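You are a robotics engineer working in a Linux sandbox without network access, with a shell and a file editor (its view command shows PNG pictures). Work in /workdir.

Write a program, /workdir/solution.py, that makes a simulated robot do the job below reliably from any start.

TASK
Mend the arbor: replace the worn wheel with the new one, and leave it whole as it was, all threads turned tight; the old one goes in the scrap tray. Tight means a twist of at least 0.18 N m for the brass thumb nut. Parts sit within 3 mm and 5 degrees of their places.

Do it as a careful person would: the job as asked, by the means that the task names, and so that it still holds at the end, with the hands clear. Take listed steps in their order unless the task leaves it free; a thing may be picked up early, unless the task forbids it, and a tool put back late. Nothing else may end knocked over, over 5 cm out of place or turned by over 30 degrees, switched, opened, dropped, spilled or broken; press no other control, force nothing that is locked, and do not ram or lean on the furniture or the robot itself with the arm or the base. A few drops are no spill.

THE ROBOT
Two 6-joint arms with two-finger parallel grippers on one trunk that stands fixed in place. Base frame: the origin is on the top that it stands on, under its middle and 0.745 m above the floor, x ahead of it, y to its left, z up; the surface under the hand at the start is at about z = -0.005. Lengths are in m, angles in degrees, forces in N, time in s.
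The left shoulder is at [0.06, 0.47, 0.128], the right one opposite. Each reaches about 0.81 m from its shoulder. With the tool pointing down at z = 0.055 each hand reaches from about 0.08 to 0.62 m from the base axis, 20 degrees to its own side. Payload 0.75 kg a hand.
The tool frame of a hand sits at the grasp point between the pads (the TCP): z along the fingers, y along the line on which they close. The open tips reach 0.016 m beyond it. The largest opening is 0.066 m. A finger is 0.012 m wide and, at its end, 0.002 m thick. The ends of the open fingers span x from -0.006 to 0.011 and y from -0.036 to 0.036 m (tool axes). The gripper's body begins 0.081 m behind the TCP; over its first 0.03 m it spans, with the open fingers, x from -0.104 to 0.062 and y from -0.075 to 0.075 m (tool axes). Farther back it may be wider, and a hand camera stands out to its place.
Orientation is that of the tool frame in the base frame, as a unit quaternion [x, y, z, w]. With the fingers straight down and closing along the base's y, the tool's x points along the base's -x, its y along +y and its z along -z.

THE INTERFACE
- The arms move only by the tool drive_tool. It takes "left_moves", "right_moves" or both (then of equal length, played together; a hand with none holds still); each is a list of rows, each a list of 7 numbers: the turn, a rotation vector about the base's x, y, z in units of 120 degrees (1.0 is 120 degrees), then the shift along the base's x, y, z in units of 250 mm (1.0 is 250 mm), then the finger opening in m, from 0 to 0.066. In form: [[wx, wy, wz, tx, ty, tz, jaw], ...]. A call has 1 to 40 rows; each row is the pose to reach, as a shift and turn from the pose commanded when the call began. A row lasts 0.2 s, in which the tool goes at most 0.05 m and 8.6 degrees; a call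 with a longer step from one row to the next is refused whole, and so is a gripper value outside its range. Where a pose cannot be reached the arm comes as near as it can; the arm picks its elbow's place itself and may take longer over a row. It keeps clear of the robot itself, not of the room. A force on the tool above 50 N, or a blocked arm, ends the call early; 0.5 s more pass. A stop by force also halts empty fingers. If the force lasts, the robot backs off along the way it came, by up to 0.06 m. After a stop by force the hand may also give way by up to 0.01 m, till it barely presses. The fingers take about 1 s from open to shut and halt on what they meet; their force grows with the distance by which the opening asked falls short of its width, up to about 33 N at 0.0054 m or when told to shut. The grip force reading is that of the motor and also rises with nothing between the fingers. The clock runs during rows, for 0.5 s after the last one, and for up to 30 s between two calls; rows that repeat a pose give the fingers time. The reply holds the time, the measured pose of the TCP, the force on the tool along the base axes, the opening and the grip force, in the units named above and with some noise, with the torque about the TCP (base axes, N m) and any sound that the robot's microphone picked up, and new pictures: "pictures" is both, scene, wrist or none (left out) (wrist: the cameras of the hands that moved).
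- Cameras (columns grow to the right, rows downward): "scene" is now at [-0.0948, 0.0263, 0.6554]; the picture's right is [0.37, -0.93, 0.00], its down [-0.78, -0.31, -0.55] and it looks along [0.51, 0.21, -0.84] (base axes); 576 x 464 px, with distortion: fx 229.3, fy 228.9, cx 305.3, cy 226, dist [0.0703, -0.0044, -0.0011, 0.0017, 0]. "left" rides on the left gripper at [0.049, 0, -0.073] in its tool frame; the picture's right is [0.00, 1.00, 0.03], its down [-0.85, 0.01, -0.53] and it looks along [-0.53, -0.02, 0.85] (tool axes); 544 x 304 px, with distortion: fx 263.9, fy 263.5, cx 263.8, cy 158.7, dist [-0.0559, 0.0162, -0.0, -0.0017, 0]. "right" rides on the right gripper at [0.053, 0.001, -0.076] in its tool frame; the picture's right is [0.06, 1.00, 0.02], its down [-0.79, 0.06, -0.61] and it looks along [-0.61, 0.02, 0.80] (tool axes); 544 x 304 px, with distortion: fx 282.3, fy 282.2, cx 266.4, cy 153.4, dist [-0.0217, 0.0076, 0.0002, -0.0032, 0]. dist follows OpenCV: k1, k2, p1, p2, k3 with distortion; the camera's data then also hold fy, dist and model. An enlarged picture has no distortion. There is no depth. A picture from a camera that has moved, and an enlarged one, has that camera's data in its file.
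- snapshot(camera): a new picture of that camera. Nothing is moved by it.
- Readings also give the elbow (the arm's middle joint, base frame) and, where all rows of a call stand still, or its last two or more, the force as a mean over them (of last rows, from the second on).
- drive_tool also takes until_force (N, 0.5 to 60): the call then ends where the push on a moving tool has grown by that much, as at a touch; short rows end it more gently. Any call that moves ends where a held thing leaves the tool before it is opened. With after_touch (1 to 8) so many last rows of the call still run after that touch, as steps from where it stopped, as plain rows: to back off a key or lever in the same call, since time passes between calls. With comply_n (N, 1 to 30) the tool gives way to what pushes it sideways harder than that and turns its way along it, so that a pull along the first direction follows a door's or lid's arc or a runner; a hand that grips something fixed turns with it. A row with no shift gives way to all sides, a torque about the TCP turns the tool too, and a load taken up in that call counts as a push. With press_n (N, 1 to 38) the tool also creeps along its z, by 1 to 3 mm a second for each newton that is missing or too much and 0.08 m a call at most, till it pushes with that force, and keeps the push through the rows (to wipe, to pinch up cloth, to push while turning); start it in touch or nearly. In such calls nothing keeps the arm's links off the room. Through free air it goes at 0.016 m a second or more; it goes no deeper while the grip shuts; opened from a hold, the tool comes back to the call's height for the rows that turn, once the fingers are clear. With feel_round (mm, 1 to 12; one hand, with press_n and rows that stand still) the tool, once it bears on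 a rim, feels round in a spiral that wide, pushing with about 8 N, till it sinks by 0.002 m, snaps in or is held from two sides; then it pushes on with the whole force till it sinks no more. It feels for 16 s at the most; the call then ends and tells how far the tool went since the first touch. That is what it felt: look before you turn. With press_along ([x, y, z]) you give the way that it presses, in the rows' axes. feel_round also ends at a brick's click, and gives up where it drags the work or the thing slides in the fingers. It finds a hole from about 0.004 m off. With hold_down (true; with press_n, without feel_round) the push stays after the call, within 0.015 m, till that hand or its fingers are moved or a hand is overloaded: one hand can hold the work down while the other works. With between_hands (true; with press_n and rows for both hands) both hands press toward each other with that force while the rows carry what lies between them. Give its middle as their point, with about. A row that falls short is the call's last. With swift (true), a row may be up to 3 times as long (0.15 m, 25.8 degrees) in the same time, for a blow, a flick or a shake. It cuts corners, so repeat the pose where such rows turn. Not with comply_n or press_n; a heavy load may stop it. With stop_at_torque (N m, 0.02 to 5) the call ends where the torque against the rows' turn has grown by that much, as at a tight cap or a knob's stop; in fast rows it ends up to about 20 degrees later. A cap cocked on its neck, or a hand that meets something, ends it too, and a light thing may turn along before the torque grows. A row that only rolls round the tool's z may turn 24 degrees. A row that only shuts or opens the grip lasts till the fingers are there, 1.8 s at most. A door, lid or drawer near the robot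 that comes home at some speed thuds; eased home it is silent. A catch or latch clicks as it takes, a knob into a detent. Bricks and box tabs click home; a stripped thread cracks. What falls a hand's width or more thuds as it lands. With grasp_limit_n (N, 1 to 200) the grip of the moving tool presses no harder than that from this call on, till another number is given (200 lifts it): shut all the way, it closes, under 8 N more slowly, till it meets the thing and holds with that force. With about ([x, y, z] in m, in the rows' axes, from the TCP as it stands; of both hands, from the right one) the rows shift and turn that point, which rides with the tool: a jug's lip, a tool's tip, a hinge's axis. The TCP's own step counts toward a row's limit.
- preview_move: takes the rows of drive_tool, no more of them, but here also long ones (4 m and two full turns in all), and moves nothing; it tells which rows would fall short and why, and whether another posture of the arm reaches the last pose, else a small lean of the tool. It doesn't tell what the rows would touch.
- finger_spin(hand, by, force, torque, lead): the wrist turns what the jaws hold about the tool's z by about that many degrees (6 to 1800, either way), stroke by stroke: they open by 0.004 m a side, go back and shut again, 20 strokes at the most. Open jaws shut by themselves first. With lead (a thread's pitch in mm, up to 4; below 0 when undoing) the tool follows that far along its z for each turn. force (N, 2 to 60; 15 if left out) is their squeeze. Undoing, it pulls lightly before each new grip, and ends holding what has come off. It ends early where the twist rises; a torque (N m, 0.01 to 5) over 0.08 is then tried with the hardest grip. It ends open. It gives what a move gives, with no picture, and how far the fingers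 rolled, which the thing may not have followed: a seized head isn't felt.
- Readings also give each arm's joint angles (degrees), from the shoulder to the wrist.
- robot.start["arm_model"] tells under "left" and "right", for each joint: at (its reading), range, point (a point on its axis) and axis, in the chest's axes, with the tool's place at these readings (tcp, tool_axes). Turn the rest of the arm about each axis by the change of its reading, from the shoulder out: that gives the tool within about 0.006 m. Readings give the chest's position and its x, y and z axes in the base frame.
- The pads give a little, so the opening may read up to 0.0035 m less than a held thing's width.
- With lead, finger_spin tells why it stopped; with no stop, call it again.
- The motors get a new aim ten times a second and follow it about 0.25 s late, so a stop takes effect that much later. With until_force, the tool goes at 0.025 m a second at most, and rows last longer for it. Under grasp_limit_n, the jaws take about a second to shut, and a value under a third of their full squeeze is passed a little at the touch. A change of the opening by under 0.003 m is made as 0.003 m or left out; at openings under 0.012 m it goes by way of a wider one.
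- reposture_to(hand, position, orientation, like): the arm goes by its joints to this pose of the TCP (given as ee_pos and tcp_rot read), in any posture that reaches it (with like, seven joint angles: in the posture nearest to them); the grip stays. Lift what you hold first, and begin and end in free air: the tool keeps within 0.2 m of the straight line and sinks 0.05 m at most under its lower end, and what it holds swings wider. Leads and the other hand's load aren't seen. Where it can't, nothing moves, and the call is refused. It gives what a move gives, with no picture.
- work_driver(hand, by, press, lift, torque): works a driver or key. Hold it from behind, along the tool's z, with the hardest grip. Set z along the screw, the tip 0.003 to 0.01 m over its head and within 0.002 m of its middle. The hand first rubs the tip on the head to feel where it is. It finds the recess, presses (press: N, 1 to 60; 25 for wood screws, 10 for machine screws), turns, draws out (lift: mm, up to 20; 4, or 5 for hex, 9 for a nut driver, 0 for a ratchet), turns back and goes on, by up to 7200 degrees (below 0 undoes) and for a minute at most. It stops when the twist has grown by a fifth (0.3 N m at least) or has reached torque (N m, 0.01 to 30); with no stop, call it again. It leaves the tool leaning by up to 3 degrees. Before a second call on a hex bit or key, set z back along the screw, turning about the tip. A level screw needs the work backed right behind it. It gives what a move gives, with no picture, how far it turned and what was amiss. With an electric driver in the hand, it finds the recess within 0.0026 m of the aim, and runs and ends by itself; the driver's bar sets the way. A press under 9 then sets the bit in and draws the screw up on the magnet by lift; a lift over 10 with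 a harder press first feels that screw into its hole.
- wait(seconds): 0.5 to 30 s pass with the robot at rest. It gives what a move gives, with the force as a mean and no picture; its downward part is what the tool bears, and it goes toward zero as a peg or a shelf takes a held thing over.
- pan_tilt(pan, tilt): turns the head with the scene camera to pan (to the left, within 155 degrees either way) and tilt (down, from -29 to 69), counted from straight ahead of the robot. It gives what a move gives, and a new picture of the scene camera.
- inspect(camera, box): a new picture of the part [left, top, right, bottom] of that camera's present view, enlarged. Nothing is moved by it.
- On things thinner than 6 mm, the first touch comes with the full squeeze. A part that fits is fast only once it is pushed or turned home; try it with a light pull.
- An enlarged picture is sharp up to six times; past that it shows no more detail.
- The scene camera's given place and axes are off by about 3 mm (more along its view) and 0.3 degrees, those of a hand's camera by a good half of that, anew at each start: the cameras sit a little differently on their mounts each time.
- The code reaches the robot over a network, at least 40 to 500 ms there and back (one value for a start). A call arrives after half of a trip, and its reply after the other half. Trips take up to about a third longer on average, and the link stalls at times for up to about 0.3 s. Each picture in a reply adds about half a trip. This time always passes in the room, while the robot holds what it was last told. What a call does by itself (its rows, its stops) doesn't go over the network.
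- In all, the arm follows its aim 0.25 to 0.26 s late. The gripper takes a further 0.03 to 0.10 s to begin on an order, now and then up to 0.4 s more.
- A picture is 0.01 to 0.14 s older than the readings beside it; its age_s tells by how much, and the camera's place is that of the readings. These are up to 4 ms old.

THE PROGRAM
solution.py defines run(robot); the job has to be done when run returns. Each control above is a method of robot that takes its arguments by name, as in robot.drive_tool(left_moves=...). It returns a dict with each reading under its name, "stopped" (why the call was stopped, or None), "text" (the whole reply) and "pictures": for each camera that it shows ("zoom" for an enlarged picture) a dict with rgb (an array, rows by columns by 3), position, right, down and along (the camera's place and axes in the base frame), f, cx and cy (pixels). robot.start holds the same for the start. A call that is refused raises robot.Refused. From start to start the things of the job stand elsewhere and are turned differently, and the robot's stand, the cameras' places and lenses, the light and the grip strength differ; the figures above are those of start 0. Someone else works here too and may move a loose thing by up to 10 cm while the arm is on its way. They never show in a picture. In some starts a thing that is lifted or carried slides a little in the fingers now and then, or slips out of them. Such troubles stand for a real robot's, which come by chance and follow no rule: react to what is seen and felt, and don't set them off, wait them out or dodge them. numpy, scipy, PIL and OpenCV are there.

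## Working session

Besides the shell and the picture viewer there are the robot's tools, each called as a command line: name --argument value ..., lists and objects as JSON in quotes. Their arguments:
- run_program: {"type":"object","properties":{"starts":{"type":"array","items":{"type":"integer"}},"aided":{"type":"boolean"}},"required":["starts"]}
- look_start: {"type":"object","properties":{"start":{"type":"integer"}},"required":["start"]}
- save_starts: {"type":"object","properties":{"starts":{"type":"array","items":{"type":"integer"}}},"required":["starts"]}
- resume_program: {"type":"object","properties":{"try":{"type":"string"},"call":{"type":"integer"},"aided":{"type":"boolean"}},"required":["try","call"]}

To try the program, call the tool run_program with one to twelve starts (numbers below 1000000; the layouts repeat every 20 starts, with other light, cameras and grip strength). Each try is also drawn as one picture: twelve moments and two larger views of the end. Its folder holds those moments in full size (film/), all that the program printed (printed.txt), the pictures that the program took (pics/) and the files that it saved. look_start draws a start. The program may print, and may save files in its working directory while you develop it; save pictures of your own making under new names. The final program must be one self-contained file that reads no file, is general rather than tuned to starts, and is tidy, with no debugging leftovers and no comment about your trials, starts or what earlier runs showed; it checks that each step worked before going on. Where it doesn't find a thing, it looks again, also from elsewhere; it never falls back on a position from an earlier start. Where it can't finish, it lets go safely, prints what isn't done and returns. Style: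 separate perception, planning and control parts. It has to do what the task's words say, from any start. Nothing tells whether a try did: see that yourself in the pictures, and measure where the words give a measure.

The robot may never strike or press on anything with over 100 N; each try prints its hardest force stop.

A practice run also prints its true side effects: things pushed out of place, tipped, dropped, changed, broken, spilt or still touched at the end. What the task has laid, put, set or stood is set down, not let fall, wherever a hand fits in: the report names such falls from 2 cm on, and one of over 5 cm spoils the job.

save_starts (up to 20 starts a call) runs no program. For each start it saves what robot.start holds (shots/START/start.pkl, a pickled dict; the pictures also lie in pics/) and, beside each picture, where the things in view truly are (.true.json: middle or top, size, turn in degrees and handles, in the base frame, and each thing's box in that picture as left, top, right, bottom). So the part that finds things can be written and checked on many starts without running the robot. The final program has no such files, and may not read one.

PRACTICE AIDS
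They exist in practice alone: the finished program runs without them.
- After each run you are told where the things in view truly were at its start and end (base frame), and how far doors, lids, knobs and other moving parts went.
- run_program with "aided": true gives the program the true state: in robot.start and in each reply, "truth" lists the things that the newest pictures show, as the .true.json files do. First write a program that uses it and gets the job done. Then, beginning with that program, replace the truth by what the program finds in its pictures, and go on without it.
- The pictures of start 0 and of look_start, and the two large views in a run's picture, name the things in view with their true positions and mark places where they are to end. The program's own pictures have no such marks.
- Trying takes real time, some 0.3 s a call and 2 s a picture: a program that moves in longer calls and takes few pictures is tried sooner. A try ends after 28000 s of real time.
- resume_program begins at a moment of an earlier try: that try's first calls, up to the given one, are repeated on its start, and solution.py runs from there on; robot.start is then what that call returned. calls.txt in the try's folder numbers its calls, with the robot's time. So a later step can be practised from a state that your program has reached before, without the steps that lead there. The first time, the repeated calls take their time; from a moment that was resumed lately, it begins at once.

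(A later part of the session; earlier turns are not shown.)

```bash
cd /workdir && cat src/10_head.py src/20_vision.py src/30_parts.py src/35_survey.py
```

```text
"""Replace the worn wheel of the polishing arbor.

The head camera finds the things. The left arm then calibrates itself on the arbor with its hand
camera, takes the stack apart, scraps the worn wheel and builds the stack up again.

Lengths are in m and angles in degrees. The parts' measures are nominal: all of them are
multiplied by one scale, which the calibration finds.
"""
from contextlib import suppress
from dataclasses import dataclass
from functools import partial

import cv2
import numpy as np
from scipy.optimize import least_squares
from scipy.spatial.transform import Rotation as Rot

MM = 0.001
UP = np.array([0.0, 0.0, 1.0])


class Trouble(Exception):
    """A step has not worked."""


class Stopped(Trouble):
    """The robot has ended a move early."""


def unit(v):
    return v / np.linalg.norm(v, axis=-1, keepdims=True)


def apart(a, b):
    """Distance of two points as seen from above."""
    return float(np.hypot(a[0] - b[0], a[1] - b[1]))


def lean(axis):
    """Angle between a direction and the vertical."""
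    return float(np.degrees(np.arccos(np.clip(axis[2], -1, 1))))


def frame_of(axis):
    """Rows x, y, z of a frame whose z is the axis."""
    x = unit(np.cross([0.0, 1.0, 0.0], axis))
    return np.array([x, np.cross(axis, x), axis])


def turned(yaw):
    return Rot.from_euler("z", yaw, degrees=True)


def bearing(direction):
    return float(np.degrees(np.arctan2(direction[1], direction[0])))


def pointing_down(yaw):
    """The tool's orientation with its fingers straight down and its camera facing along yaw."""
    return turned(yaw) * Rot.from_quat([0, 1, 0, 0])


@dataclass
class Pose:
    place: np.ndarray
    turn: Rot

    def to_world(self, point):
        return self.place + self.turn.apply(point)

    def to_local(self, point):
        return self.turn.inv().apply(point - self.place)

    def raised(self, by):
        return Pose(self.place + by * UP, self.turn)


# ------------------------------------------------------------------------------------------------
# Perception: pictures and outlines
# ------------------------------------------------------------------------------------------------

class View:
    """A picture with its camera; origin and axes replace the camera's given place."""

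    def __init__(self, picture, origin=None, axes=None):
        self.rgb = np.asarray(picture["rgb"], np.uint8)
        if origin is None:
            origin = np.array(picture["position"], float)
            axes = Rot.from_matrix([picture[k] for k in ("right", "down", "along")]).as_matrix()
        self.origin, self.axes = origin, axes
        self.f = picture["f"]
        self.lens = np.array([[self.f, 0, picture["cx"] - 0.5],
                              [0, picture.get("fy", self.f), picture["cy"] - 0.5], [0, 0, 1]])
        self.dist = np.array(picture.get("dist", np.zeros(5)), float)
        self.size = np.array(self.rgb.shape[1::-1])
        self.tone = cv2.GaussianBlur(16 * np.sqrt(self.rgb.astype(np.float32) + 8), (0, 0), 0.9)
        self.clear = np.ones(self.rgb.shape[:2], np.uint8)

    def project(self, points):
        local = (np.asarray(points) - self.origin) @ self.axes.T
        depth = np.maximum(local[..., 2], 1e-4)
        x, y = local[..., 0] / depth, local[..., 1] / depth
        k1, k2, p1, p2, k3 = self.dist
        r2 = np.minimum(x * x + y * y, 3)
        radial = 1 + r2 * (k1 + r2 * (k2 + r2 * k3))
        u = x * radial + 2 * p1 * x * y + p2 * (r2 + 2 * x * x)
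        v = y * radial + p1 * (r2 + 2 * y * y) + 2 * p2 * x * y
        return np.stack([u, v], -1) * np.diag(self.lens)[:2] + self.lens[:2, 2]

    def ray(self, pixel):
        x, y = cv2.undistortPoints(np.array([[pixel]], float), self.lens, self.dist).ravel()
        return unit(np.array([x, y, 1]) @ self.axes)

    def at_height(self, point, z):
        """Where the line of sight through a point is at that height."""
        sight = point - self.origin
        return self.origin + sight * (z - self.origin[2]) / sight[2]

    def hide(self, corners):
        """Note that a convex thing with these corners is in front of all else."""
        hull = cv2.convexHull(np.clip(self.project(corners), -9999, 9999).astype(np.int32))
        cv2.fillConvexPoly(self.clear, hull, 0)
        cv2.polylines(self.clear, [hull], True, 0, 7)

    def shows(self, pixels, margin=3):
        u, v = np.moveaxis(np.clip(pixels, 0, self.size - 1).astype(int), -1, 0)
        inside = np.all((pixels >= margin) & (pixels < self.size - 1 - margin), axis=-1)
        return inside & (self.clear[v, u] > 0)

    def box_round(self, point, height):
        """The part of the picture that shows so much round a point."""
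        share = min(1.0, height * self.f / ((point - self.origin) @ self.axes[2]) / self.size[1])
        size = self.size * abs(share)
        corner = np.clip(self.project(point) - size / 2, 0, self.size - size)
        return [int(v) for v in (*corner, *(corner + size))]


def sample(image, pixels):
    pixels = pixels.astype(np.float32)
    return cv2.remap(image, pixels[..., 0], pixels[..., 1], cv2.INTER_LINEAR,
                     borderMode=cv2.BORDER_REPLICATE)


class Turned:
    """A round body: its edges (radius, height) and the drums (radius, foot, top) that hide them."""

    def __init__(self, rings, drums, scale=MM):
        self.rings = np.array(rings, float).reshape(-1, 2) * scale
        self.drums = np.array(drums, float).reshape(-1, 3) * scale

    def scaled(self, scale):
        return Turned(self.rings, self.drums, scale)

    def raised(self, by):
        return Turned(self.rings + [0, by], self.drums + [0, by, by], 1)

    def __add__(self, other):
        return Turned([*self.rings, *other.rings], [*self.drums, *other.drums], 1)

    def edges(self, eye):
        """Points and tangents of the edges that can be seen from the eye."""
        points = []
        for radius, height in self.rings:
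            a = np.linspace(0, 2 * np.pi, int(max(48, 5000 * radius)), endpoint=False)
            points.append(np.c_[radius * np.cos(a), radius * np.sin(a), np.full(len(a), height)])
        points = np.vstack(points)
        sight = eye - points
        nearest = -(points[:, :2] * sight[:, :2]).sum(1) / (sight[:, :2] ** 2).sum(1)
        seen = np.ones(len(points), bool)
        for radius, foot, top in self.drums:
            enters = np.maximum(foot - points[:, 2], MM) / sight[:, 2]
            leaves = (top - points[:, 2]) / sight[:, 2]
            passing = points + np.clip(nearest, enters, leaves)[:, None] * sight
            seen &= (leaves <= enters) | (np.hypot(*passing[:, :2].T) >= radius)
        return points[seen], unit(np.cross(UP, points[seen]))


class Fingers:
    """The outline of the two fingertips in the tool's frame."""

    CORNERS = MM * np.array([[-9.6, 2.6, -4], [-2.3, 0.5, 16], [7.7, 0.5, 16], [7.7, 2, 16],
                             [10.8, 8.8, 1]])
    ROOT = MM * np.array([[-24, 7, -44], [-24, 29, -44], [20, 7, -44], [20, 29, -44]])

    def __init__(self, opening):
        self.opening = opening

    def both(self, corners):
        return [(corners + [0, self.opening / 2, 0]) * [1, side, 1] for side in (1, -1)]

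    def hulls(self):
        return self.both(np.vstack([self.CORNERS, self.ROOT]))

    def edges(self, eye):
        points, tangents = [], []
        for corners in self.both(self.CORNERS):
            for a, b in zip(corners, corners[1:]):
                line = np.linspace(a, b, min(32, int(np.linalg.norm(b - a) / (0.3 * MM))))[1:-1]
                points.append(line)
                tangents.append(np.tile(unit(b - a), (len(line), 1)))
        return np.vstack(points), np.vstack(tangents)


@dataclass
class Fit:
    """Where a body was found, and the share of its outline that lies on edges of the picture."""
    centre: np.ndarray
    axis: np.ndarray
    support: float


def outline(view, body, centre, axis):
    """The body's edge points (from its centre), their pixels and their normals in the picture."""
    frame = frame_of(axis)
    points, tangents = (v @ frame for v in body.edges(frame @ (view.origin - centre)))
    pixels = view.project(centre + points)
    along = unit(view.project(centre + points + 1e-4 * tangents) - pixels + 1e-9)
    seen = view.shows(pixels)
    return points[seen], pixels[seen], (along[:, ::-1] * [-1, 1])[seen]


def nearest_edges(view, pixels, normals, reach):
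    """How far along each normal the picture has an edge, and a weight for it (0: none)."""
    steps = np.arange(-reach - 1, reach + 1.01, 0.5)
    profile = sample(view.tone, pixels[:, None] + steps[:, None] * normals[:, None])
    slope = np.linalg.norm(profile[:, 2:] - profile[:, :-2], axis=2)
    before, here, after, steps = slope[:, :-2], slope[:, 1:-1], slope[:, 2:], steps[2:-2]
    merit = (here > before) * (here >= after) * here / (here + 8)
    merit = merit * np.exp(-0.8 * (steps / reach) ** 2)
    best = np.arange(len(pixels)), merit.argmax(1)
    a, b, c = before[best], here[best], after[best]
    found = (merit[best] > 0) & (b > 2)
    offsets = steps[best[1]] + 0.25 * (a - c) / np.minimum(a - 2 * b + c, -1e-6)
    return np.where(found, offsets, 0), np.where(found, b / (b + 6), 0)


def search(view, body, centre, axis, reach, depth, count=3):
    """The places where the outline matches best, within reach across the view and depth along it."""
    gx, gy = (cv2.Sobel(view.tone, cv2.CV_32F, *d) / 8 for d in ((1, 0), (0, 1)))
    xx, xy, yy = (gx * gx).sum(2), (gx * gy).sum(2), (gy * gy).sum(2)
    distance = np.linalg.norm(centre - view.origin)
    w = int(reach * view.f / distance)
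    cos2, sin2 = (np.pad(cv2.GaussianBlur(g / (xx + yy + 16), (0, 0), 1.2) * view.clear, w)
                  for g in (xx - yy, 2 * xy))
    peaks, steps = [], int(depth / distance / 0.02)
    for stretch in 1 + 0.02 * np.arange(-steps, steps + 1):
        arm = (centre - view.origin) * stretch
        _, pixels, normals = outline(view, body, view.origin + arm, axis)
        match = np.zeros((2 * w + 1, 2 * w + 1), np.float32)
        for (u, v), (a, b) in zip(np.round(pixels).astype(int), normals.astype(np.float32)):
            window = np.s_[v:v + 2 * w + 1, u:u + 2 * w + 1]
            match += (a * a - b * b) * cos2[window] + 2 * a * b * sin2[window]
        for _ in range(2):
            _, score, _, shift = cv2.minMaxLoc(match / max(len(pixels), 1))
            cv2.circle(match, shift, 4, 0, -1)
            ray = view.ray(view.project(centre) + shift - w)
            peaks.append((score, view.origin + ray * (arm @ view.axes[2]) / (ray @ view.axes[2])))
    return [place for _, place in sorted(peaks, key=lambda peak: -peak[0])[:count]]


def refine(view, body, centre, axis, tilt, reaches):
    """Pull the outline onto the picture's edges; tilt is how far the axis may be off."""
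    expected, give = axis, np.radians(tilt)
    for reach in reaches:
        points, pixels, normals = outline(view, body, centre, axis)
        if len(points) < 20:
            return Fit(centre, axis, 0.0)
        offsets, strength = nearest_edges(view, pixels, normals, reach)
        across = frame_of(axis)[:2]
        motions = [*np.eye(3), *(np.cross(a, points) for a in across)]
        slopes = np.array([((view.project(centre + points + 1e-5 * m) - pixels) * normals).sum(1)
                           for m in motions]).T / 1e-5
        stiffness = np.array([1e4, 1e4, 1e4, 25 / give ** 2, 25 / give ** 2])
        rest = np.r_[0, 0, 0, across @ np.cross(axis, expected)]
        weights = strength
        for power in (1, 1, 2, 2, 2, 2):
            step = np.linalg.solve(slopes.T @ (slopes * weights[:, None]) + np.diag(stiffness),
                                   slopes.T @ (weights * offsets) + stiffness * rest)
            misses = slopes @ step - offsets
            weights = strength / (1 + (misses / (0.3 * reach)) ** 2) ** power
        centre, axis = centre + step[:3], Rot.from_rotvec(step[3:] @ across).apply(axis)
    return Fit(centre, axis, support(view, body, centre, axis))


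def support(view, body, centre, axis):
    """The share of the outline that has an edge of the same direction under it."""
    _, pixels, normals = outline(view, body, centre, axis)
    if len(pixels) < 20:
        return 0.0
    offsets, strength = nearest_edges(view, pixels, normals, 2)
    at = (pixels + offsets[:, None] * normals)[:, None]
    across, along = (np.linalg.norm(sample(view.tone, at + d[:, None])
                                    - sample(view.tone, at - d[:, None]), axis=2)[:, 0]
                     for d in (normals, normals[:, ::-1] * [-1, 1]))
    return float(np.mean((strength > 0) & (abs(offsets) < 1.5) & (across > 2.5 * along)))


def locate(view, body, centre, axis=UP, reach=0.01, depth=0.005, tilt=1.0):
    """The best fit of a body near where it is expected."""
    return max((refine(view, body, place, axis, tilt, reaches)
                for place in search(view, body, centre, axis, reach, depth)
                for reaches in ((3, 2, 2), (6, 4, 3, 2, 2))), key=lambda fit: fit.support)




# ------------------------------------------------------------------------------------------------
# Perception: the parts of the arbor
# ------------------------------------------------------------------------------------------------

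LIGHT, RED, YELLOW = range(3)


@dataclass(frozen=True)
class Part:
    """A part of the stack. Its place is the middle of its top face."""
    name: str
    radius: float
    height: float
    seat: float         # its place on the arbor, over that of the felt wheel
    grip: tuple         # its place in the tool's frame when it is held well
    tint: tuple         # the tint that marks it, and from where to where that is convincing
    body: Turned


WHEEL = dict(radius=28 * MM, height=18 * MM, grip=(2 * MM, 0, 2.5 * MM),
             body=Turned([(27.8, -0.4), (28, -17), (5.6, -0.5)], [(28, -18, 0)]))
NEW = Part("new wheel", seat=-18 * MM, tint=(RED, 0.3, 1.2), **WHEEL)
WORN = Part("worn wheel", seat=-18 * MM, tint=(LIGHT, -0.2, -1.2), **WHEEL)
FELT = Part("felt wheel", seat=0, tint=(LIGHT, -0.4, 0.5), **WHEEL)
FLANGE = Part("flange", radius=18 * MM, height=9 * MM, seat=9 * MM, grip=(2 * MM, 0, 9 * MM),
              tint=(YELLOW, 0.5, 0),
              body=Turned([(17.5, 0), (18, -1.1), (6.1, 0), (5.3, -0.8)], [(18, -9, 0)]))
NUT = Part("thumb nut", radius=16 * MM, height=16 * MM, seat=25 * MM, grip=(2.5 * MM, 0, 4 * MM),
           tint=(YELLOW, 0, 0.8),
           body=Turned([(15.5, 0), (16.05, -10.8), (6.2, 0)], [(16.1, -11, 0), (9.3, -16, -11)]))

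# Heights over the top of the felt wheel, which is the arbor's place.
BENCH, SHAFT_END, NUT_OFF = -93 * MM, 27.5 * MM, 35.5 * MM
STACK = Turned([(27.8, -0.4), (28, -16.5), (27.95, -33.9)],
               [(28, -36, 0), (18, 0, 9), (16.3, 13, 29)])
SHAFT = Turned([], [(5, -70, 0)])
SHAFT_FACE = Turned([(4.15, 0)], [])


# ------------------------------------------------------------------------------------------------
# Perception: the bench as the head camera shows it
# ------------------------------------------------------------------------------------------------

CELL = 3 * MM
GRID = np.dstack(np.meshgrid(np.arange(-0.09, 0.66, CELL), np.arange(-0.57, 0.57, CELL),
                             indexing="ij"))


def tints(rgb):
    """How light, how red and how yellow colours are."""
    r, g, b = np.moveaxis(np.log(rgb.astype(np.float32) + 8), -1, 0)
    return np.stack([(r + g + b) / 3, r - g, g - b], -1)


def ramp(value, none, full):
    return np.clip((value - none) / (full - none), 0, 1)


def disc(radius):
    size = 2 * round(radius / CELL) + 1
    return cv2.getStructuringElement(cv2.MORPH_ELLIPSE, (size, size))


def square(side, yaw):
    steps = np.arange(-0.111, 0.112, CELL)
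    points = np.dstack(np.meshgrid(steps, steps, indexing="ij"))
    return abs(points @ turned(yaw).as_matrix()[:2, :2]).max(axis=2) < side / 2


def share(cells, shape):
    """The mean of the cells under a shape that is laid on each of them."""
    return cv2.filter2D(cells.astype(np.float32), -1, np.float32(shape / shape.sum()))


def cell_of(points):
    index = np.round((np.asarray(points)[..., :2] - GRID[0, 0]) / CELL).astype(int)
    return tuple(np.moveaxis(np.clip(index, 0, np.array(GRID.shape[:2]) - 1), -1, 0))


def distances(point):
    return np.linalg.norm(GRID - point[:2], axis=2)


def room(free):
    """Each cell's distance from the nearest one that is not free."""
    return cv2.distanceTransform(free.astype(np.uint8), cv2.DIST_L2, 5) * CELL


@dataclass
class Tray:
    """The scrap tray; its place is on the bench under its middle."""
    place: np.ndarray
    yaw: float
    SIDE, HEIGHT, FLOOR = 0.11, 0.026, 3.5 * MM


class Overview:
    """A picture of the whole bench, read cell by cell; level is the height of the bench top."""

    def __init__(self, view, level):
        self.view = view
        self.cells = np.dstack([GRID, np.full(GRID.shape[:2], level)])
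        self.tints = tints(cv2.GaussianBlur(view.rgb, (0, 0), 0.6))
        middle = distances([0.15, 0]) < 0.22
        self.tints -= np.median(self.tint(0)[middle], axis=0)
        self.bare = self._bare()

    def tint(self, height, radius=0.0, spread=160):
        """The tint of an arc round each cell, facing the camera, less that of the bench."""
        toward = self.view.origin - self.cells
        facing = np.arctan2(toward[..., 1], toward[..., 0])
        samples = []
        for turn in np.radians(np.linspace(-spread, spread, 9 if radius else 1)):
            out = np.dstack([np.cos(facing + turn), np.sin(facing + turn), 0 * facing])
            pixels = self.view.project(self.cells + radius * out + height * UP)
            samples.append(sample(self.tints, pixels))
        return np.mean(samples, axis=0)

    def _bare(self):
        """The cells that show the bench itself: its colour, with soft shadows at most."""
        flat = self.tint(0)
        smooth = cv2.GaussianBlur(flat, (0, 0), 1.2)
        rough = np.linalg.norm(smooth - cv2.GaussianBlur(flat, (0, 0), 2.4), axis=2)
        bare = ((rough < 0.03) & (abs(smooth[..., RED]) < 0.1) & (abs(smooth[..., YELLOW]) < 0.15)
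                & (smooth[..., LIGHT] > -0.8) & self.view.shows(self.view.project(self.cells)))
        bare = cv2.medianBlur(bare.astype(np.uint8), 3)
        bare = cv2.morphologyEx(bare, cv2.MORPH_OPEN, disc(6 * MM))
        patches = cv2.connectedComponents(bare, connectivity=4)[1]
        return np.isin(patches, np.unique(patches[room(bare) > 0.05]))

    def best(self, score, count):
        """The cells where a score peaks, the best first."""
        places, score = [], score.copy()
        while len(places) < count and score.max() > 0.05:
            places.append(self.cells[np.unravel_index(score.argmax(), score.shape)])
            score[distances(places[-1]) < 0.04] = 0
        return places

    def covered_by(self, place, radius, height):
        """The cells that an upright round thing stands on or hides."""
        eye, covered = self.view.origin, np.zeros(GRID.shape[:2], bool)
        above = eye[2] - self.cells[0, 0, 2]
        for stretch in above / (above - np.linspace(0, height, 6)):
            covered |= distances(eye + stretch * (place - eye)) < radius * stretch
        return covered

    def in_the_open(self, radius):
        """Whether there is bare bench round each cell, as there is not round a printed picture."""
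        return ramp(share(self.bare, disc(radius + 0.04)), 0, 0.2)

    def arbor_score(self):
        """A brass nut on a light wheel on a dark one, over a bluish plate."""
        nut, felt = self.tint(0.119, 0.010), self.tint(0.092, 0.024, 90)
        worn, plate = self.tint(0.066, 0.028, 45), self.tint(0.005, 0.027, 70)
        return ((0.2 + ramp(nut[..., YELLOW] - felt[..., YELLOW], 0, 0.6))
                * ramp(felt[..., LIGHT] - worn[..., LIGHT], 0.3, 2.0)
                * ramp(felt[..., LIGHT], -0.5, 0.1) * ramp(plate[..., RED], 0.05, -0.2)
                * self.in_the_open(0.05))

    def part_score(self, part):
        colour = ramp(self.tint(part.height, 0.7 * part.radius)[..., part.tint[0]], *part.tint[1:])
        return colour * share(~self.bare, disc(part.radius)) * self.in_the_open(part.radius)

    def tray(self):
        """The yellow square on the bench, or None."""
        yellow = ramp(self.tint(0.7 * Tray.HEIGHT)[..., YELLOW], 0.12, 0.28) * ~self.bare
        evidence = cv2.GaussianBlur(yellow - 0.3 * self.bare, (0, 0), 2)
        best, found, weight = 0.45, None, self.in_the_open(0.08)
        for yaw in range(0, 90, 5):
            score = share(evidence, square(Tray.SIDE + 0.01, yaw)) * weight
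            if score.max() > best:
                best, found = score.max(), Tray(self.best(score, 1)[0], yaw)
        return found


class Head:
    """Finds things with the head camera; each guess by colour is checked in an enlarged view."""

    DIRECTIONS = (15, 58), (40, 52), (-20, 58)

    def __init__(self, robot):
        self.robot, self.direction, self.wide = robot, None, None
        self.shift, self.level = np.zeros(3), -0.005

    def _placed(self, picture):
        view = View(picture)
        view.origin = view.origin + self.shift
        return view

    def overview(self, direction=DIRECTIONS[0]):
        if direction == self.direction:
            reply = self.robot.snapshot(camera="scene")
        else:
            reply = self.robot.pan_tilt(pan=direction[0], tilt=direction[1])
        self.direction, self.wide = direction, self._placed(reply["pictures"]["scene"])
        return Overview(self.wide, self.level)

    def look(self, point, height):
        reply = self.robot.inspect(camera="scene", box=self.wide.box_round(point, height))
        return self._placed(reply["pictures"]["zoom"])

    def find_arbor(self):
        """The arbor's place and the scale of its parts."""
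        for overview in map(self.overview, self.DIRECTIONS):
            for foot in overview.best(overview.arbor_score(), 3):
                view = self.look(foot - BENCH * UP, 0.15)
                fit = locate(view, STACK, foot - BENCH * UP, reach=0.018, depth=0.08, tilt=0.1)
                if fit.support > 0.65:
                    sight = fit.centre - view.origin
                    scale = (self.level - view.origin[2]) / (sight[2] + BENCH)
                    return view.origin + scale * sight, scale
        raise Trouble("the arbor is not to be seen")

    def find_tray(self):
        for overview in map(self.overview, self.DIRECTIONS):
            tray = overview.tray()
            if tray:
                return tray
        raise Trouble("the scrap tray is not to be seen")

    def find_part(self, part, scale, likely=1.0):
        """The place of a part that lies on the bench; likely weighs the cells."""
        for overview in map(self.overview, self.DIRECTIONS):
            for foot in overview.best(overview.part_score(part) * likely, 4):
                top = foot + part.height * scale * UP
                view = self.look(top, 0.15)
                fit = locate(view, part.body.scaled(scale), top, reach=0.025, depth=0, tilt=0.1)
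                if fit.support > 0.65:
                    return view.at_height(fit.centre, top[2])
        raise Trouble(f"the {part.name} is not to be seen")
```

```bash
cd /workdir && cat src/40_plan.py src/50_arm.py
```

```text
# ------------------------------------------------------------------------------------------------
# Planning
# ------------------------------------------------------------------------------------------------

JOINTS = [0, 1, 3, 4, 5, 6]         # those of the seven readings that can move


class Chain:
    """The arm's kinematics; offsets and shift take its readings to where it truly is."""

    def __init__(self, start, side):
        model, chest = start["arm_model"][side], np.array(start["chest position"])
        self.home = np.array(model["at"])[JOINTS]
        self.limits = np.array(model["range"])[JOINTS].T
        self.points = np.array(model["point"])[JOINTS] + chest
        self.axes = unit(np.array(model["axis"])[JOINTS])
        self.tool = Pose(model["tcp"] + chest, Rot.from_matrix(np.transpose(model["tool_axes"])))
        self.shoulder = self.points[1]
        self.offsets, self.shift = np.zeros(6), np.zeros(3)

    def _walk(self, joints):
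        angles = np.radians(joints + self.offsets - self.home)
        turn, shift, axes, points = np.eye(3), self.shift, [], []
        for own, axis, point in zip(Rot.from_rotvec(self.axes * angles[:, None]).as_matrix(),
                                    self.axes, self.points):
            axes.append(turn @ axis)
            points.append(turn @ point + shift)
            shift, turn = shift + turn @ (point - own @ point), turn @ own
        pose = Pose(turn @ self.tool.place + shift, Rot.from_matrix(turn) * self.tool.turn)
        return pose, np.array(axes), np.array(points)

    def pose(self, joints):
        return self._walk(joints)[0]

    def solve(self, goal, joints):
        """The joint readings near the given ones that reach the goal, or None."""
        for _ in range(40):
            pose, axes, points = self._walk(joints)
            error = np.r_[goal.place - pose.place, (goal.turn * pose.turn.inv()).as_rotvec()]
            if abs(error).max() < 2e-5:
                inside = (joints > self.limits[0] + 1) & (joints < self.limits[1] - 1)
                return joints if inside.all() else None
            slopes = np.radians(np.c_[np.cross(axes, pose.place - points), axes].T)
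            step = np.linalg.solve(slopes.T @ slopes + 1e-9 * np.eye(6), slopes.T @ error)
            joints = joints + step * min(1, 20 / abs(step).max())
        return None


def line(begin, end, step):
    """Poses along a straight way, at most step and six degrees apart."""
    shift, turn = end.place - begin.place, (end.turn * begin.turn.inv()).as_rotvec()
    count = int(max(np.linalg.norm(shift) / step, np.degrees(np.linalg.norm(turn)) / 6)) + 1
    return [Pose(begin.place + t * shift, Rot.from_rotvec(t * turn) * begin.turn)
            for t in np.arange(1, count + 1) / count]


def swing(shoulder, begin, end):
    """Poses along a way that bends round the shoulder and keeps the wrist within its range."""
    def polar(pose):
        out = pose.place - shoulder
        roll = turned(-bearing(out)) * pose.turn * pointing_down(0).inv()
        return np.r_[np.hypot(*out[:2]), 0, out[2], bearing(out), roll.as_rotvec(degrees=True)]

    a, b = polar(begin), polar(end)
    length = np.hypot(np.linalg.norm((b - a)[:3]), np.radians(b[3] - a[3]) * max(a[0], b[0]))
    count = int(max(length / 0.03, np.linalg.norm((b - a)[4:] + (b[3] - a[3]) * UP) / 6)) + 1
    return [Pose(shoulder + turned(p[3]).apply(p[:3]),
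                 turned(p[3]) * Rot.from_rotvec(p[4:], degrees=True) * pointing_down(0))
            for p in np.linspace(a, b, count + 1)[1:]]


def hand_at(place, yaw, point, axis=-UP):
    """The tool's pose that brings a point of its frame to a place, and an axis of it upright."""
    turn = pointing_down(yaw)
    turn = Rot.align_vectors([UP], [turn.apply(axis)])[0] * turn
    return Pose(place - turn.apply(point), turn)


class Planner:
    """Chooses free places on the bench, and the hand's yaw that keeps it off tall things."""

    # The gripper's body as discs (x, y, radius) in the tool's frame.
    HAND = np.array([[0, 0.045, 0.038], [0, -0.045, 0.038], [0.05, 0, 0.025], [-0.04, 0, 0.032],
                     [-0.078, 0, 0.028]])

    def __init__(self, arm, overview, arbor, low_things):
        self.arm, self.arbor = arm, arbor
        unknown = ~overview.bare & ~overview.covered_by(arbor, 0.06, 0.11)
        for place, radius in low_things:
            unknown &= ~overview.covered_by(place, radius + 0.015, 0.025)
        _, blobs, sizes, _ = cv2.connectedComponentsWithStats(unknown.astype(np.uint8))
        large = np.hypot(sizes[:, cv2.CC_STAT_WIDTH], sizes[:, cv2.CC_STAT_HEIGHT]) * CELL > 0.09
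        tall = unknown & large[blobs] | (distances(arbor) < 0.015)
        self.headroom = room(~tall) - room(tall)

    def clearance(self, pose):
        centres = pose.to_world(self.HAND * [1, 1, 0])
        return float((self.headroom[cell_of(centres)] - self.HAND[:, 2]).min())

    def yaw_at(self, place, choices=range(0, 360, 10)):
        """The yaw for working on the bench there."""
        outward = bearing(place - self.arm.chain.shoulder)

        def merit(yaw):
            roll = abs((yaw - outward + 180) % 360 - 180)
            clearance = min(0.04, self.clearance(Pose(place, pointing_down(yaw))))
            return clearance - 0.06 * MM * roll - (roll > 155)

        return max(choices, key=merit)

    def parking(self, radius, overview, taken):
        """A free place on the bench, within easy reach and near the arbor."""
        reach = distances(self.arm.chain.shoulder)
        spare = np.min([room(overview.bare) - radius - 0.03, self.headroom - 0.1, reach - 0.22,
                        0.51 - reach, *(distances(place) - radius - 0.065 for place in taken)], 0)
        merit = np.minimum(spare, 0) - 0.05 * distances(self.arbor)
        cell = np.unravel_index(merit.argmax(), merit.shape)
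        if spare[cell] < -0.025:
            raise Trouble("there is no free place on the bench")
        return overview.cells[cell]


# ------------------------------------------------------------------------------------------------
# Control: the arm
# ------------------------------------------------------------------------------------------------

class Arm:
    """Moves one arm in true coordinates, and leads each joint by its sag and friction."""

    SAG = np.array([0, -0.95, -0.62, 0, 0, 0])
    FRICTION = np.array([0.22, 0.58, 0.40, 0.16, 0.08, 0.2])
    WIDE_OPEN = 0.066
    HELD_UP = 5.5                           # N, well over what the joints' friction reads

    def __init__(self, robot, side):
        self.robot, self.side = robot, side
        self.as_read, self.chain = Chain(robot.start, side), Chain(robot.start, side)
        self.lead = self.SAG.copy()         # the command less the reading
        self.jaw = self.WIDE_OPEN
        self._take(robot.start)

    def _take(self, reply):
        """Keep a reply's readings; the tool's place is read more finely than the joints are."""
        joints = np.array(reply[self.side + "_joint angles"])[JOINTS]
        pose = Pose(np.array(reply[self.side + "_ee_pos"]), self.as_read.pose(joints).turn)
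        finer = self.as_read.solve(pose, joints)
        self.joints = joints if finer is None else finer
        self.width = reply[self.side + "_width"]
        self.force = np.array(reply[self.side + "_contact_force"])
        self.twist = reply[self.side + "_torque"][2]

    @property
    def pose(self):
        return self.chain.pose(self.joints)

    @property
    def yaw(self):
        return bearing(self.pose.turn.apply([-1, 0, 0]))

    def _drive(self, commands, **options):
        """Send joint commands as rows, and keep track of how far the command leads."""
        begin = self.as_read.pose(self.joints + self.lead)
        rows = []
        for pose in map(self.as_read.pose, commands):
            turn = (pose.turn * begin.turn.inv()).as_rotvec(degrees=True)
            rows.append(np.r_[turn / 120, (pose.place - begin.place) / 0.25, self.jaw].tolist())
        try:
            reply = self.robot.drive_tool(**{self.side + "_moves": rows}, **options)
        except self.robot.Refused as refusal:
            raise Trouble(f"a move was refused ({refusal})") from refusal
        self._take(reply)
        self.lead = self.SAG.copy() if reply["stopped"] else commands[-1] - self.joints
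        if reply["stopped"]:
            raise Stopped(reply["stopped"])

    def follow(self, poses, free=True):
        """Go through the poses, one a row. Not free: the tool may touch something."""
        commands, command, reached, joints = [], self.joints + self.lead, self.joints, self.joints
        for pose in poses:
            joints = self.chain.solve(pose, joints)
            if joints is None:
                raise Trouble("a place is out of the arm's reach")
            moves = abs(joints - reached) > 0.05
            led = joints + self.SAG + np.sign(joints - reached) * self.FRICTION
            command, reached = np.where(moves, led, command), np.where(moves, joints, reached)
            commands.append(command)
        for first in range(0, len(commands), 28):
            self._drive(commands[first:first + 28])
        if free:
            self.lead = np.clip(self.lead, self.SAG - self.FRICTION, self.SAG + self.FRICTION)

    def move(self, goal, step=0.02, free=True):
        self.follow(line(self.pose, goal, step), free)

    def travel(self, goal, height):
        """Go up to that height, across, and down to the goal."""
        above = goal.raised(max(0, height - goal.place[2]))
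        if self.pose.place[2] < height - 5 * MM:
            self.move(self.pose.raised(height - self.pose.place[2]))
        self.follow(swing(self.chain.shoulder, self.pose, above))
        if goal.place[2] < height:
            self.move(goal)

    def withdraw(self):
        """Draw the hand up toward its shoulder and aside, out of the head camera's way."""
        shoulder = self.chain.shoulder
        for angle in bearing(self.pose.place - shoulder), -30 * np.sign(shoulder[1]):
            rest = Pose(shoulder + turned(angle).apply([0.23, 0, 0.19]), pointing_down(angle))
            self.follow(swing(shoulder, self.pose, rest))

    def settle(self, goal, within=0.8 * MM, tries=8):
        """Correct the pose till it is that near to the goal."""
        for _ in range(tries):
            place = self.pose.place
            if apart(place, goal.place) < within and abs(place[2] - goal.place[2]) < 1.2 * MM:
                return
            if np.linalg.norm(self.force) > 16:
                raise Trouble("the hand has met something")
            self.move(goal, step=0.004)

    def relax(self):
        """Stop pushing: put the command where the arm stays at rest without friction's help."""
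        self._drive([self.joints + self.SAG])

    def lower(self, goal):
        """Go down to the goal in small steps; tells whether the hand is held up on the way."""
        step = 2.5 * MM
        for height in np.arange(self.pose.place[2] - goal.place[2] - step, -4 * step, -step):
            self.move(goal.raised(height), step=3 * MM, free=False)
            if self.force[2] > self.HELD_UP:
                self.relax()
                return True
            if self.pose.place[2] < goal.place[2]:
                break
        return False

    def set_jaw(self, opening, **options):
        self.jaw = min(opening, self.WIDE_OPEN)
        self._drive([self.joints + self.lead] * 2, **options)

    def roll(self, to, step, rise=0.0, **options):
        """Turn the last joint to that reading, while the others only raise the hand."""
        self.relax()
        begin = self.joints + self.lead
        end = self.chain.solve(self.pose.raised(rise), self.joints) + self.lead
        end[5] = to
        commands = np.linspace(begin, end, int(abs(to - begin[5]) / step) + 2)[1:]
        for some in np.array_split(commands, int(abs(to - begin[5]) / 165) + 1):
            self._drive(some, **options)

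    def wind(self, by):
        """Turn the last joint's command on a little, and hold it."""
        self._drive([self.joints + self.lead + [0, 0, 0, 0, 0, by]] * 3)


class HandEye:
    """An arm's own camera, and the calibration of the arm by it."""

    def __init__(self, arm):
        self.arm = arm
        self.picture = arm.robot.start["pictures"][arm.side]
        given, pose = View(self.picture), arm.as_read.pose(arm.as_read.home)
        self.origin, self.axes = pose.to_local(given.origin), pose.turn.inv().apply(given.axes)
        self.sightings = []

    def _placed(self, picture, pose):
        return View(picture, pose.to_world(self.origin), pose.turn.apply(self.axes))

    def _enlarged(self, point, height, pose):
        box = self._placed(self.picture, pose).box_round(point, height)
        reply = self.arm.robot.inspect(camera=self.arm.side, box=box)
        return self._placed(reply["pictures"]["zoom"], pose)

    def look(self, point, height):
        """An enlarged view of so much round a point."""
        pose = self.arm.pose
        view = self._enlarged(point, height, pose)
        for hull in Fingers(self.arm.width).hulls():
            view.hide(pose.to_world(hull))
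        return view

    def register(self):
        """Correct the camera's place on the hand by where it sees the fingertips."""
        tool = Pose(np.zeros(3), Rot.identity())
        view = self._enlarged(np.array([0, 0, 0.012]), 0.062, tool)
        fit = locate(view, Fingers(self.arm.width), np.zeros(3), reach=0.008, depth=0.012, tilt=0.1)
        if fit.support > 0.7:
            self.origin = self.origin - fit.centre
        return fit.support > 0.7

    def add_sighting(self, fit, scale):
        """Note how the landmark, an upright thing that stays put, was seen."""
        pose = self.arm.pose
        self.sightings.append((self.arm.joints, (pose.to_local(fit.centre) - self.origin) / scale,
                               pose.turn.inv().apply(fit.axis)))

    def calibrate(self, rough_place, rough_scale):
        """Fit the arm's errors to all sightings; returns the landmark's place and scale."""
        chain = self.arm.chain

        def adopt(x):
            chain.offsets, chain.shift = x[:6] * [1.5, 1, 1, 3, 3, 3], x[6:9] * 5 * MM
            return rough_place + x[9:12] * [3, 3, 6] * MM, rough_scale * (1 + 0.02 * x[12])

        def misfit(x):
            place, scale = adopt(x)
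            errors = [x]
            for joints, sight, axis in self.sightings:
                pose = chain.pose(joints)
                miss = pose.to_world(self.origin + scale * sight) - place
                errors += [miss / (0.3 * MM), np.degrees(pose.turn.apply(axis)[:2]) / 0.2]
            return np.concatenate(errors)

        return adopt(least_squares(misfit, np.zeros(13), loss="soft_l1", f_scale=2, max_nfev=25).x)
```

```bash
cd /workdir && cat src/60_job.py
```

```text
# ------------------------------------------------------------------------------------------------
# Control: the job
# ------------------------------------------------------------------------------------------------

class Mender:
    LOOK = (-0.012, 0, 0.04)        # where a thing is in the tool's frame while it is looked at
    # The views for the calibration: the yaw from straight outward, and the arbor's place.
    VIEWS = ((60, (-0.06, 0, 0.11)), (110, (-0.04, 0, 0.08)), (30, (-0.08, 0, 0.08)),
             (-60, (-0.05, 0, 0.08)), (0, (-0.03, 0, 0.07)))
    SWEEP = 160                     # of the wrist, either way
    FIRM, LIGHT = 40, 20            # N, of the grip
    TIGHT, WRIST_FRICTION = 0.18, 0.09      # N m

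    def __init__(self, robot):
        self.arms = [Arm(robot, "left"), Arm(robot, "right")]
        self.head = Head(robot)
        self.arm = self.eye = self.planner = self.arbor = self.scale = self.first_look = None
        self.places, self.held, self.shaft_end = {}, None, None

    def over_arbor(self, height):
        return self.arbor + height * self.scale * UP

    def on_shaft(self, place):
        return apart(place, self.arbor) < 0.008 and place[2] > self.over_arbor(-0.03)[2]

    def yaw_at(self, place):
        if self.on_shaft(place):
            return bearing(self.arbor - self.arm.chain.shoulder)
        return self.planner.yaw_at(place)

    def go(self, goal):
        if apart(goal.place, self.arm.pose.place) < 0.03 and self.on_shaft(goal.to_world(self.LOOK)):
            self.arm.travel(goal, goal.place[2])
        else:
            self.arm.travel(goal, self.over_arbor(SHAFT_END)[2] + 0.04)

    # -- Getting ready

    def survey(self):
        for arm in self.arms:
            if abs(arm.pose.place[1]) < 0.3:
                arm.withdraw()
        self.arbor, self.scale = self.head.find_arbor()
        self.places = {NEW: self.head.find_part(NEW, self.scale)}
        low_things = (self.places[NEW], NEW.radius), (self.head.find_tray().place, 0.08)
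        self.arm = min(self.arms, key=lambda arm: sum(apart(place, arm.chain.shoulder)
                                                      for place, _ in low_things))
        self.first_look = self.head.overview()
        self.planner = Planner(self.arm, self.first_look, self.arbor, low_things)

    def calibrate(self):
        """Look at the arbor from several sides, to learn the arm's errors and the parts' scale."""
        self.eye, rough = HandEye(self.arm), self.arbor
        outward, registered = bearing(rough - self.arm.chain.shoulder), False
        for yaw, point in self.VIEWS:
            self.arm.travel(hand_at(self.arbor, outward + yaw, point), 0)
            registered = registered or self.eye.register()
            doubt = 0.015 if self.eye.sightings else 0.035
            fit = locate(self.eye.look(self.arbor, 0.09 + 1.5 * doubt), STACK.scaled(self.scale),
                         self.arbor, reach=doubt, depth=doubt / 2, tilt=10)
            if registered and fit.support > 0.7:
                self.eye.add_sighting(fit, self.scale)
                self.arbor, self.scale = self.eye.calibrate(rough, self.scale)
        self.head.shift += self.arbor - rough
        self.head.level = self.over_arbor(BENCH)[2]
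        self.places[NEW] = self.places[NEW] + self.arbor - rough
        self.places.update({part: self.over_arbor(part.seat) for part in (NUT, FLANGE, FELT, WORN)})
        if len(self.eye.sightings) < 3:
            raise Trouble("the hand camera does not show the arbor well")

    # -- Looking

    def see(self, part, place, reach=0.008, tilt=1.0):
        """A part as the hand camera shows it near that place."""
        body = part.body
        if self.on_shaft(place) and part is not NUT:
            body = body + SHAFT.raised(SHAFT_END - (place[2] - self.arbor[2]) / self.scale)
        view = self.eye.look(place - part.height / 2 * UP, 2.4 * part.radius + 2 * reach + 0.012)
        fit = locate(view, body.scaled(self.scale), place, reach=reach, depth=0.008, tilt=tilt)
        if fit.support < 0.62 or abs(fit.centre[2] - place[2]) > 0.012:
            raise Trouble(f"the {part.name} is not where it should be")
        return fit

    def visit(self, part, place):
        """Hold the open hand over a part, and note exactly where it is."""
        self.arm.jaw = min(2 * part.radius * self.scale + 0.02, Arm.WIDE_OPEN)
        self.go(hand_at(place, self.yaw_at(place), self.LOOK))
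        fit = self.see(part, place, reach=0.008 if self.on_shaft(place) else 0.02)
        self.places[part] = fit.centre
        return fit

    def find(self, part):
        """Go to a part: where it was last, else on the arbor, else anywhere on the bench."""
        for place in self.places[part], self.over_arbor(NUT_OFF if part is NUT else part.seat):
            with suppress(Trouble):
                return self.visit(part, place)
        self.stand_back()
        likely = 0.3 + share(self.first_look.bare, disc(part.radius))
        return self.visit(part, self.head.find_part(part, self.scale, likely))

    def measure_shaft(self):
        """The shaft has play in its stand: see where its end is now."""
        end = self.over_arbor(SHAFT_END)
        self.go(hand_at(end, self.yaw_at(end), (-0.005, 0, 0.028)))
        view = self.eye.look(end, 0.04)
        fit = locate(view, SHAFT_FACE.scaled(self.scale), end, reach=0.006, depth=0, tilt=0.1)
        if fit.support < 0.7:
            raise Trouble("the end of the shaft is not where it should be")
        self.shaft_end = view.at_height(fit.centre, end[2])

    def in_hand(self, part):
        """The place and the axis of the held part in the tool's frame."""
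        pose = self.arm.pose
        fit = self.see(part, pose.to_world(part.grip), tilt=5)
        axis = pose.turn.inv().apply(fit.axis)
        return pose.to_local(fit.centre), axis if lean(-axis) > 2.5 else -UP

    # -- Handling

    def grip(self, part, place, force):
        self.arm.settle(hand_at(place, self.arm.yaw, part.grip), within=MM)
        self.arm.set_jaw(0, grasp_limit_n=force)
        if abs(self.arm.width - 2 * part.radius * self.scale + MM) > 4 * MM:
            self.let_go(part)
            raise Trouble(f"the fingers have not got the {part.name}")

    def let_go(self, part):
        self.arm.set_jaw(2 * part.radius * self.scale + 0.012)
        self.held = None

    def pick(self, part):
        place = self.find(part).centre
        self.arm.settle(hand_at(place, self.arm.yaw, part.grip).raised(0.024), within=1.5 * MM)
        self.grip(part, place, self.FIRM)
        self.held = part
        lift = 0.02
        if self.on_shaft(place):
            lift = self.over_arbor(SHAFT_END + part.height)[2] - place[2] + 0.012
        self.arm.move(self.arm.pose.raised(lift), step=0.005)
        self.in_hand(part)

    def set_down(self, part, spot, yaw):
        place = spot + part.height * self.scale * UP
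        self.go(hand_at(place, yaw, part.grip).raised(0.035))
        point, axis = self.in_hand(part)
        goal = hand_at(place, yaw, point, axis)
        self.arm.move(goal.raised(0.008), step=0.006)
        rests = self.arm.lower(goal.raised(-0.012))
        if not rests or self.arm.pose.place[2] > goal.place[2] + 0.008:
            raise Trouble(f"the {part.name} does not come to rest where it should")
        self.places[part] = self.arm.pose.to_world(point)
        self.let_go(part)
        self.arm.move(self.arm.pose.raised(0.035), step=0.007)
        self.places[part] = self.see(part, self.places[part]).centre

    def take_off(self, part):
        self.pick(part)
        self.put_aside(part)

    def put_aside(self, part):
        taken = [place for other, place in self.places.items() if other is not part]
        spot = self.planner.parking(part.radius * self.scale, self.head.overview(), taken)
        self.set_down(part, spot, self.yaw_at(spot))

    def scrap(self, part):
        self.stand_back()
        tray = self.head.find_tray()
        self.pick(part)
        yaw = self.planner.yaw_at(tray.place, tray.yaw + np.arange(45, 360, 90))
        self.set_down(part, tray.place + Tray.FLOOR * UP, yaw)
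        self.stand_back()
        if apart(self.head.find_tray().place, self.places[part]) > 0.045:
            raise Trouble(f"the {part.name} is not in the tray")

    def enter(self, part, entry):
        """Get the held part's bore over the end of the shaft, which it touches in that pose."""
        self.arm.move(entry.raised(7 * MM), step=4 * MM)
        for _ in range(4):
            self.arm.settle(entry.raised(4 * MM), within=0.6 * MM)
            held_up = self.arm.lower(entry.raised(-5 * MM))
            if not held_up or part is NUT and self.arm.pose.place[2] < entry.place[2] - 3 * MM:
                return
        raise Trouble(f"the {part.name} does not go onto the shaft")

    def mount(self, part):
        self.measure_shaft()
        self.pick(part)
        yaw = self.yaw_at(self.arbor)
        mouth = self.shaft_end + part.height * self.scale * UP
        seat = self.over_arbor(NUT_OFF if part is NUT else part.seat)
        self.go(hand_at(mouth, yaw, part.grip).raised(0.018))
        point, axis = self.in_hand(part)
        self.enter(part, hand_at(mouth, yaw, point, axis))
        goal = hand_at(seat + 0.5 * (mouth - seat) * [1, 1, 0], yaw, point, axis)
        if self.arm.pose.place[2] > goal.place[2] + 0.009:
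            self.arm.move(goal.raised(0.005), step=0.004, free=False)
        self.arm.lower(goal.raised(-0.005))
        if self.see(part, self.arm.pose.to_world(point)).centre[2] > seat[2] + 4 * MM:
            raise Trouble(f"the {part.name} does not go down the shaft")
        self.let_go(part)
        if abs(self.visit(part, seat).centre[2] - seat[2]) > 3 * MM:
            raise Trouble(f"the {part.name} does not sit in its place")

    def stand_back(self):
        pose = self.arm.pose
        self.go(pose.raised(max(0, self.over_arbor(SHAFT_END)[2] + 0.04 - pose.place[2])))
        self.arm.withdraw()

    # -- The thumb nut

    def take_hold_of_nut(self, wrist, force):
        self.arm.roll(wrist, step=20)
        self.grip(NUT, np.r_[self.arbor[:2], self.places[NUT][2]], force)

    def approach_nut(self):
        self.arm.move(hand_at(self.places[NUT], self.arm.yaw, NUT.grip).raised(0.02))

    def nut_height(self):
        self.places[NUT] = self.see(NUT, self.places[NUT], tilt=0.2).centre
        return (self.places[NUT][2] - self.arbor[2]) / self.scale

    def undo_nut(self):
        """Turn the nut till it rises no more."""
        heights = [(self.places[NUT][2] - self.arbor[2]) / self.scale]
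        self.approach_nut()
        for stroke in range(16):
            self.take_hold_of_nut(-self.SWEEP, self.FIRM)
            self.arm.roll(self.SWEEP, step=16)
            heights.append(self.nut_height())
            self.let_go(NUT)
            if stroke and heights[-1] - heights[-3] < 1.2 * MM and heights[-1] > NUT_OFF - 4 * MM:
                return
        raise Trouble("the thumb nut does not come off its thread")

    def take_off_nut(self):
        if not self.on_shaft(self.find(NUT).centre):
            return self.take_off(NUT)
        self.undo_nut()
        self.pick(NUT)
        stack = locate(self.eye.look(self.arbor, 0.11), STACK.scaled(self.scale),
                       self.over_arbor(0.008), reach=0.01, depth=0.012)
        if stack.support > 0.6 and stack.centre[2] > self.over_arbor(0.008)[2]:
            self.arm.lower(hand_at(self.places[NUT], self.arm.yaw, NUT.grip))
            self.let_go(NUT)
            raise Trouble("the stack still hangs on the thumb nut")
        return self.put_aside(NUT)

    def run_nut_down(self):
        """Turn the nut with a light grip till it bears on the flange, and keep hold of it."""
        self.visit(NUT, self.places[NUT])
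        self.approach_nut()
        for _ in range(14):
            self.take_hold_of_nut(self.SWEEP, self.LIGHT)
            try:
                self.arm.roll(30 - self.SWEEP, step=8, rise=-3 * MM, stop_at_torque=0.09)
            except Stopped:
                if self.nut_height() < NUT.seat + 3.5 * MM:
                    return
            self.nut_height()
            self.let_go(NUT)
        raise Trouble("the thumb nut does not run down its thread")

    def tighten_nut(self):
        self.run_nut_down()
        self.arm.set_jaw(0, grasp_limit_n=self.FIRM)
        twists = []
        while len(twists) < 40 and max(twists, default=0) < 2.1 * self.TIGHT:
            self.arm.wind(-0.7)
            twists.append(self.arm.twist - self.WRIST_FRICTION)
        self.let_go(NUT)
        if np.mean(twists[-2:]) < 1.3 * self.TIGHT:
            raise Trouble("the thumb nut has not come tight")
        print(f"  with a twist of {twists[-1]:.2f} N m")

    # -- When something goes wrong

    def free_hand(self):
        """Put down what the hand still holds, and open it."""
        if self.held and self.arm.width > self.held.radius:
            self.put_aside(self.held)
        self.held = None
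        if self.arm and self.arm.jaw == 0:
            self.arm.set_jaw(self.arm.width + 0.012)

    def attempt(self, step, tries=4):
        for tries_left in reversed(range(tries)):
            try:
                self.free_hand()
                return step()
            except Trouble as trouble:
                if not tries_left:
                    raise
                print(f"  {trouble}; trying again")

    def give_up(self):
        if self.eye:
            with suppress(Trouble):
                self.attempt(self.stand_back)


def run(robot):
    mender = Mender(robot)
    steps = [("find the things", mender.survey), ("calibrate the arm", mender.calibrate),
             ("take off the thumb nut", mender.take_off_nut),
             *((f"take off the {part.name}", partial(mender.take_off, part))
               for part in (FLANGE, FELT)),
             ("put the worn wheel in the scrap tray", partial(mender.scrap, WORN)),
             *((f"fit the {part.name}", partial(mender.mount, part))
               for part in (NEW, FELT, FLANGE, NUT)),
             ("tighten the thumb nut", mender.tighten_nut),
             ("take the hand clear", mender.stand_back)]
    for index, (name, step) in enumerate(steps):
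        print(name)
        try:
            mender.attempt(step)
        except Trouble as trouble:
            mender.give_up()
            print(f"Stopped: {trouble}. Not done: {'; '.join(name for name, _ in steps[index:])}.")
            return
    print("The arbor is mended.")
```

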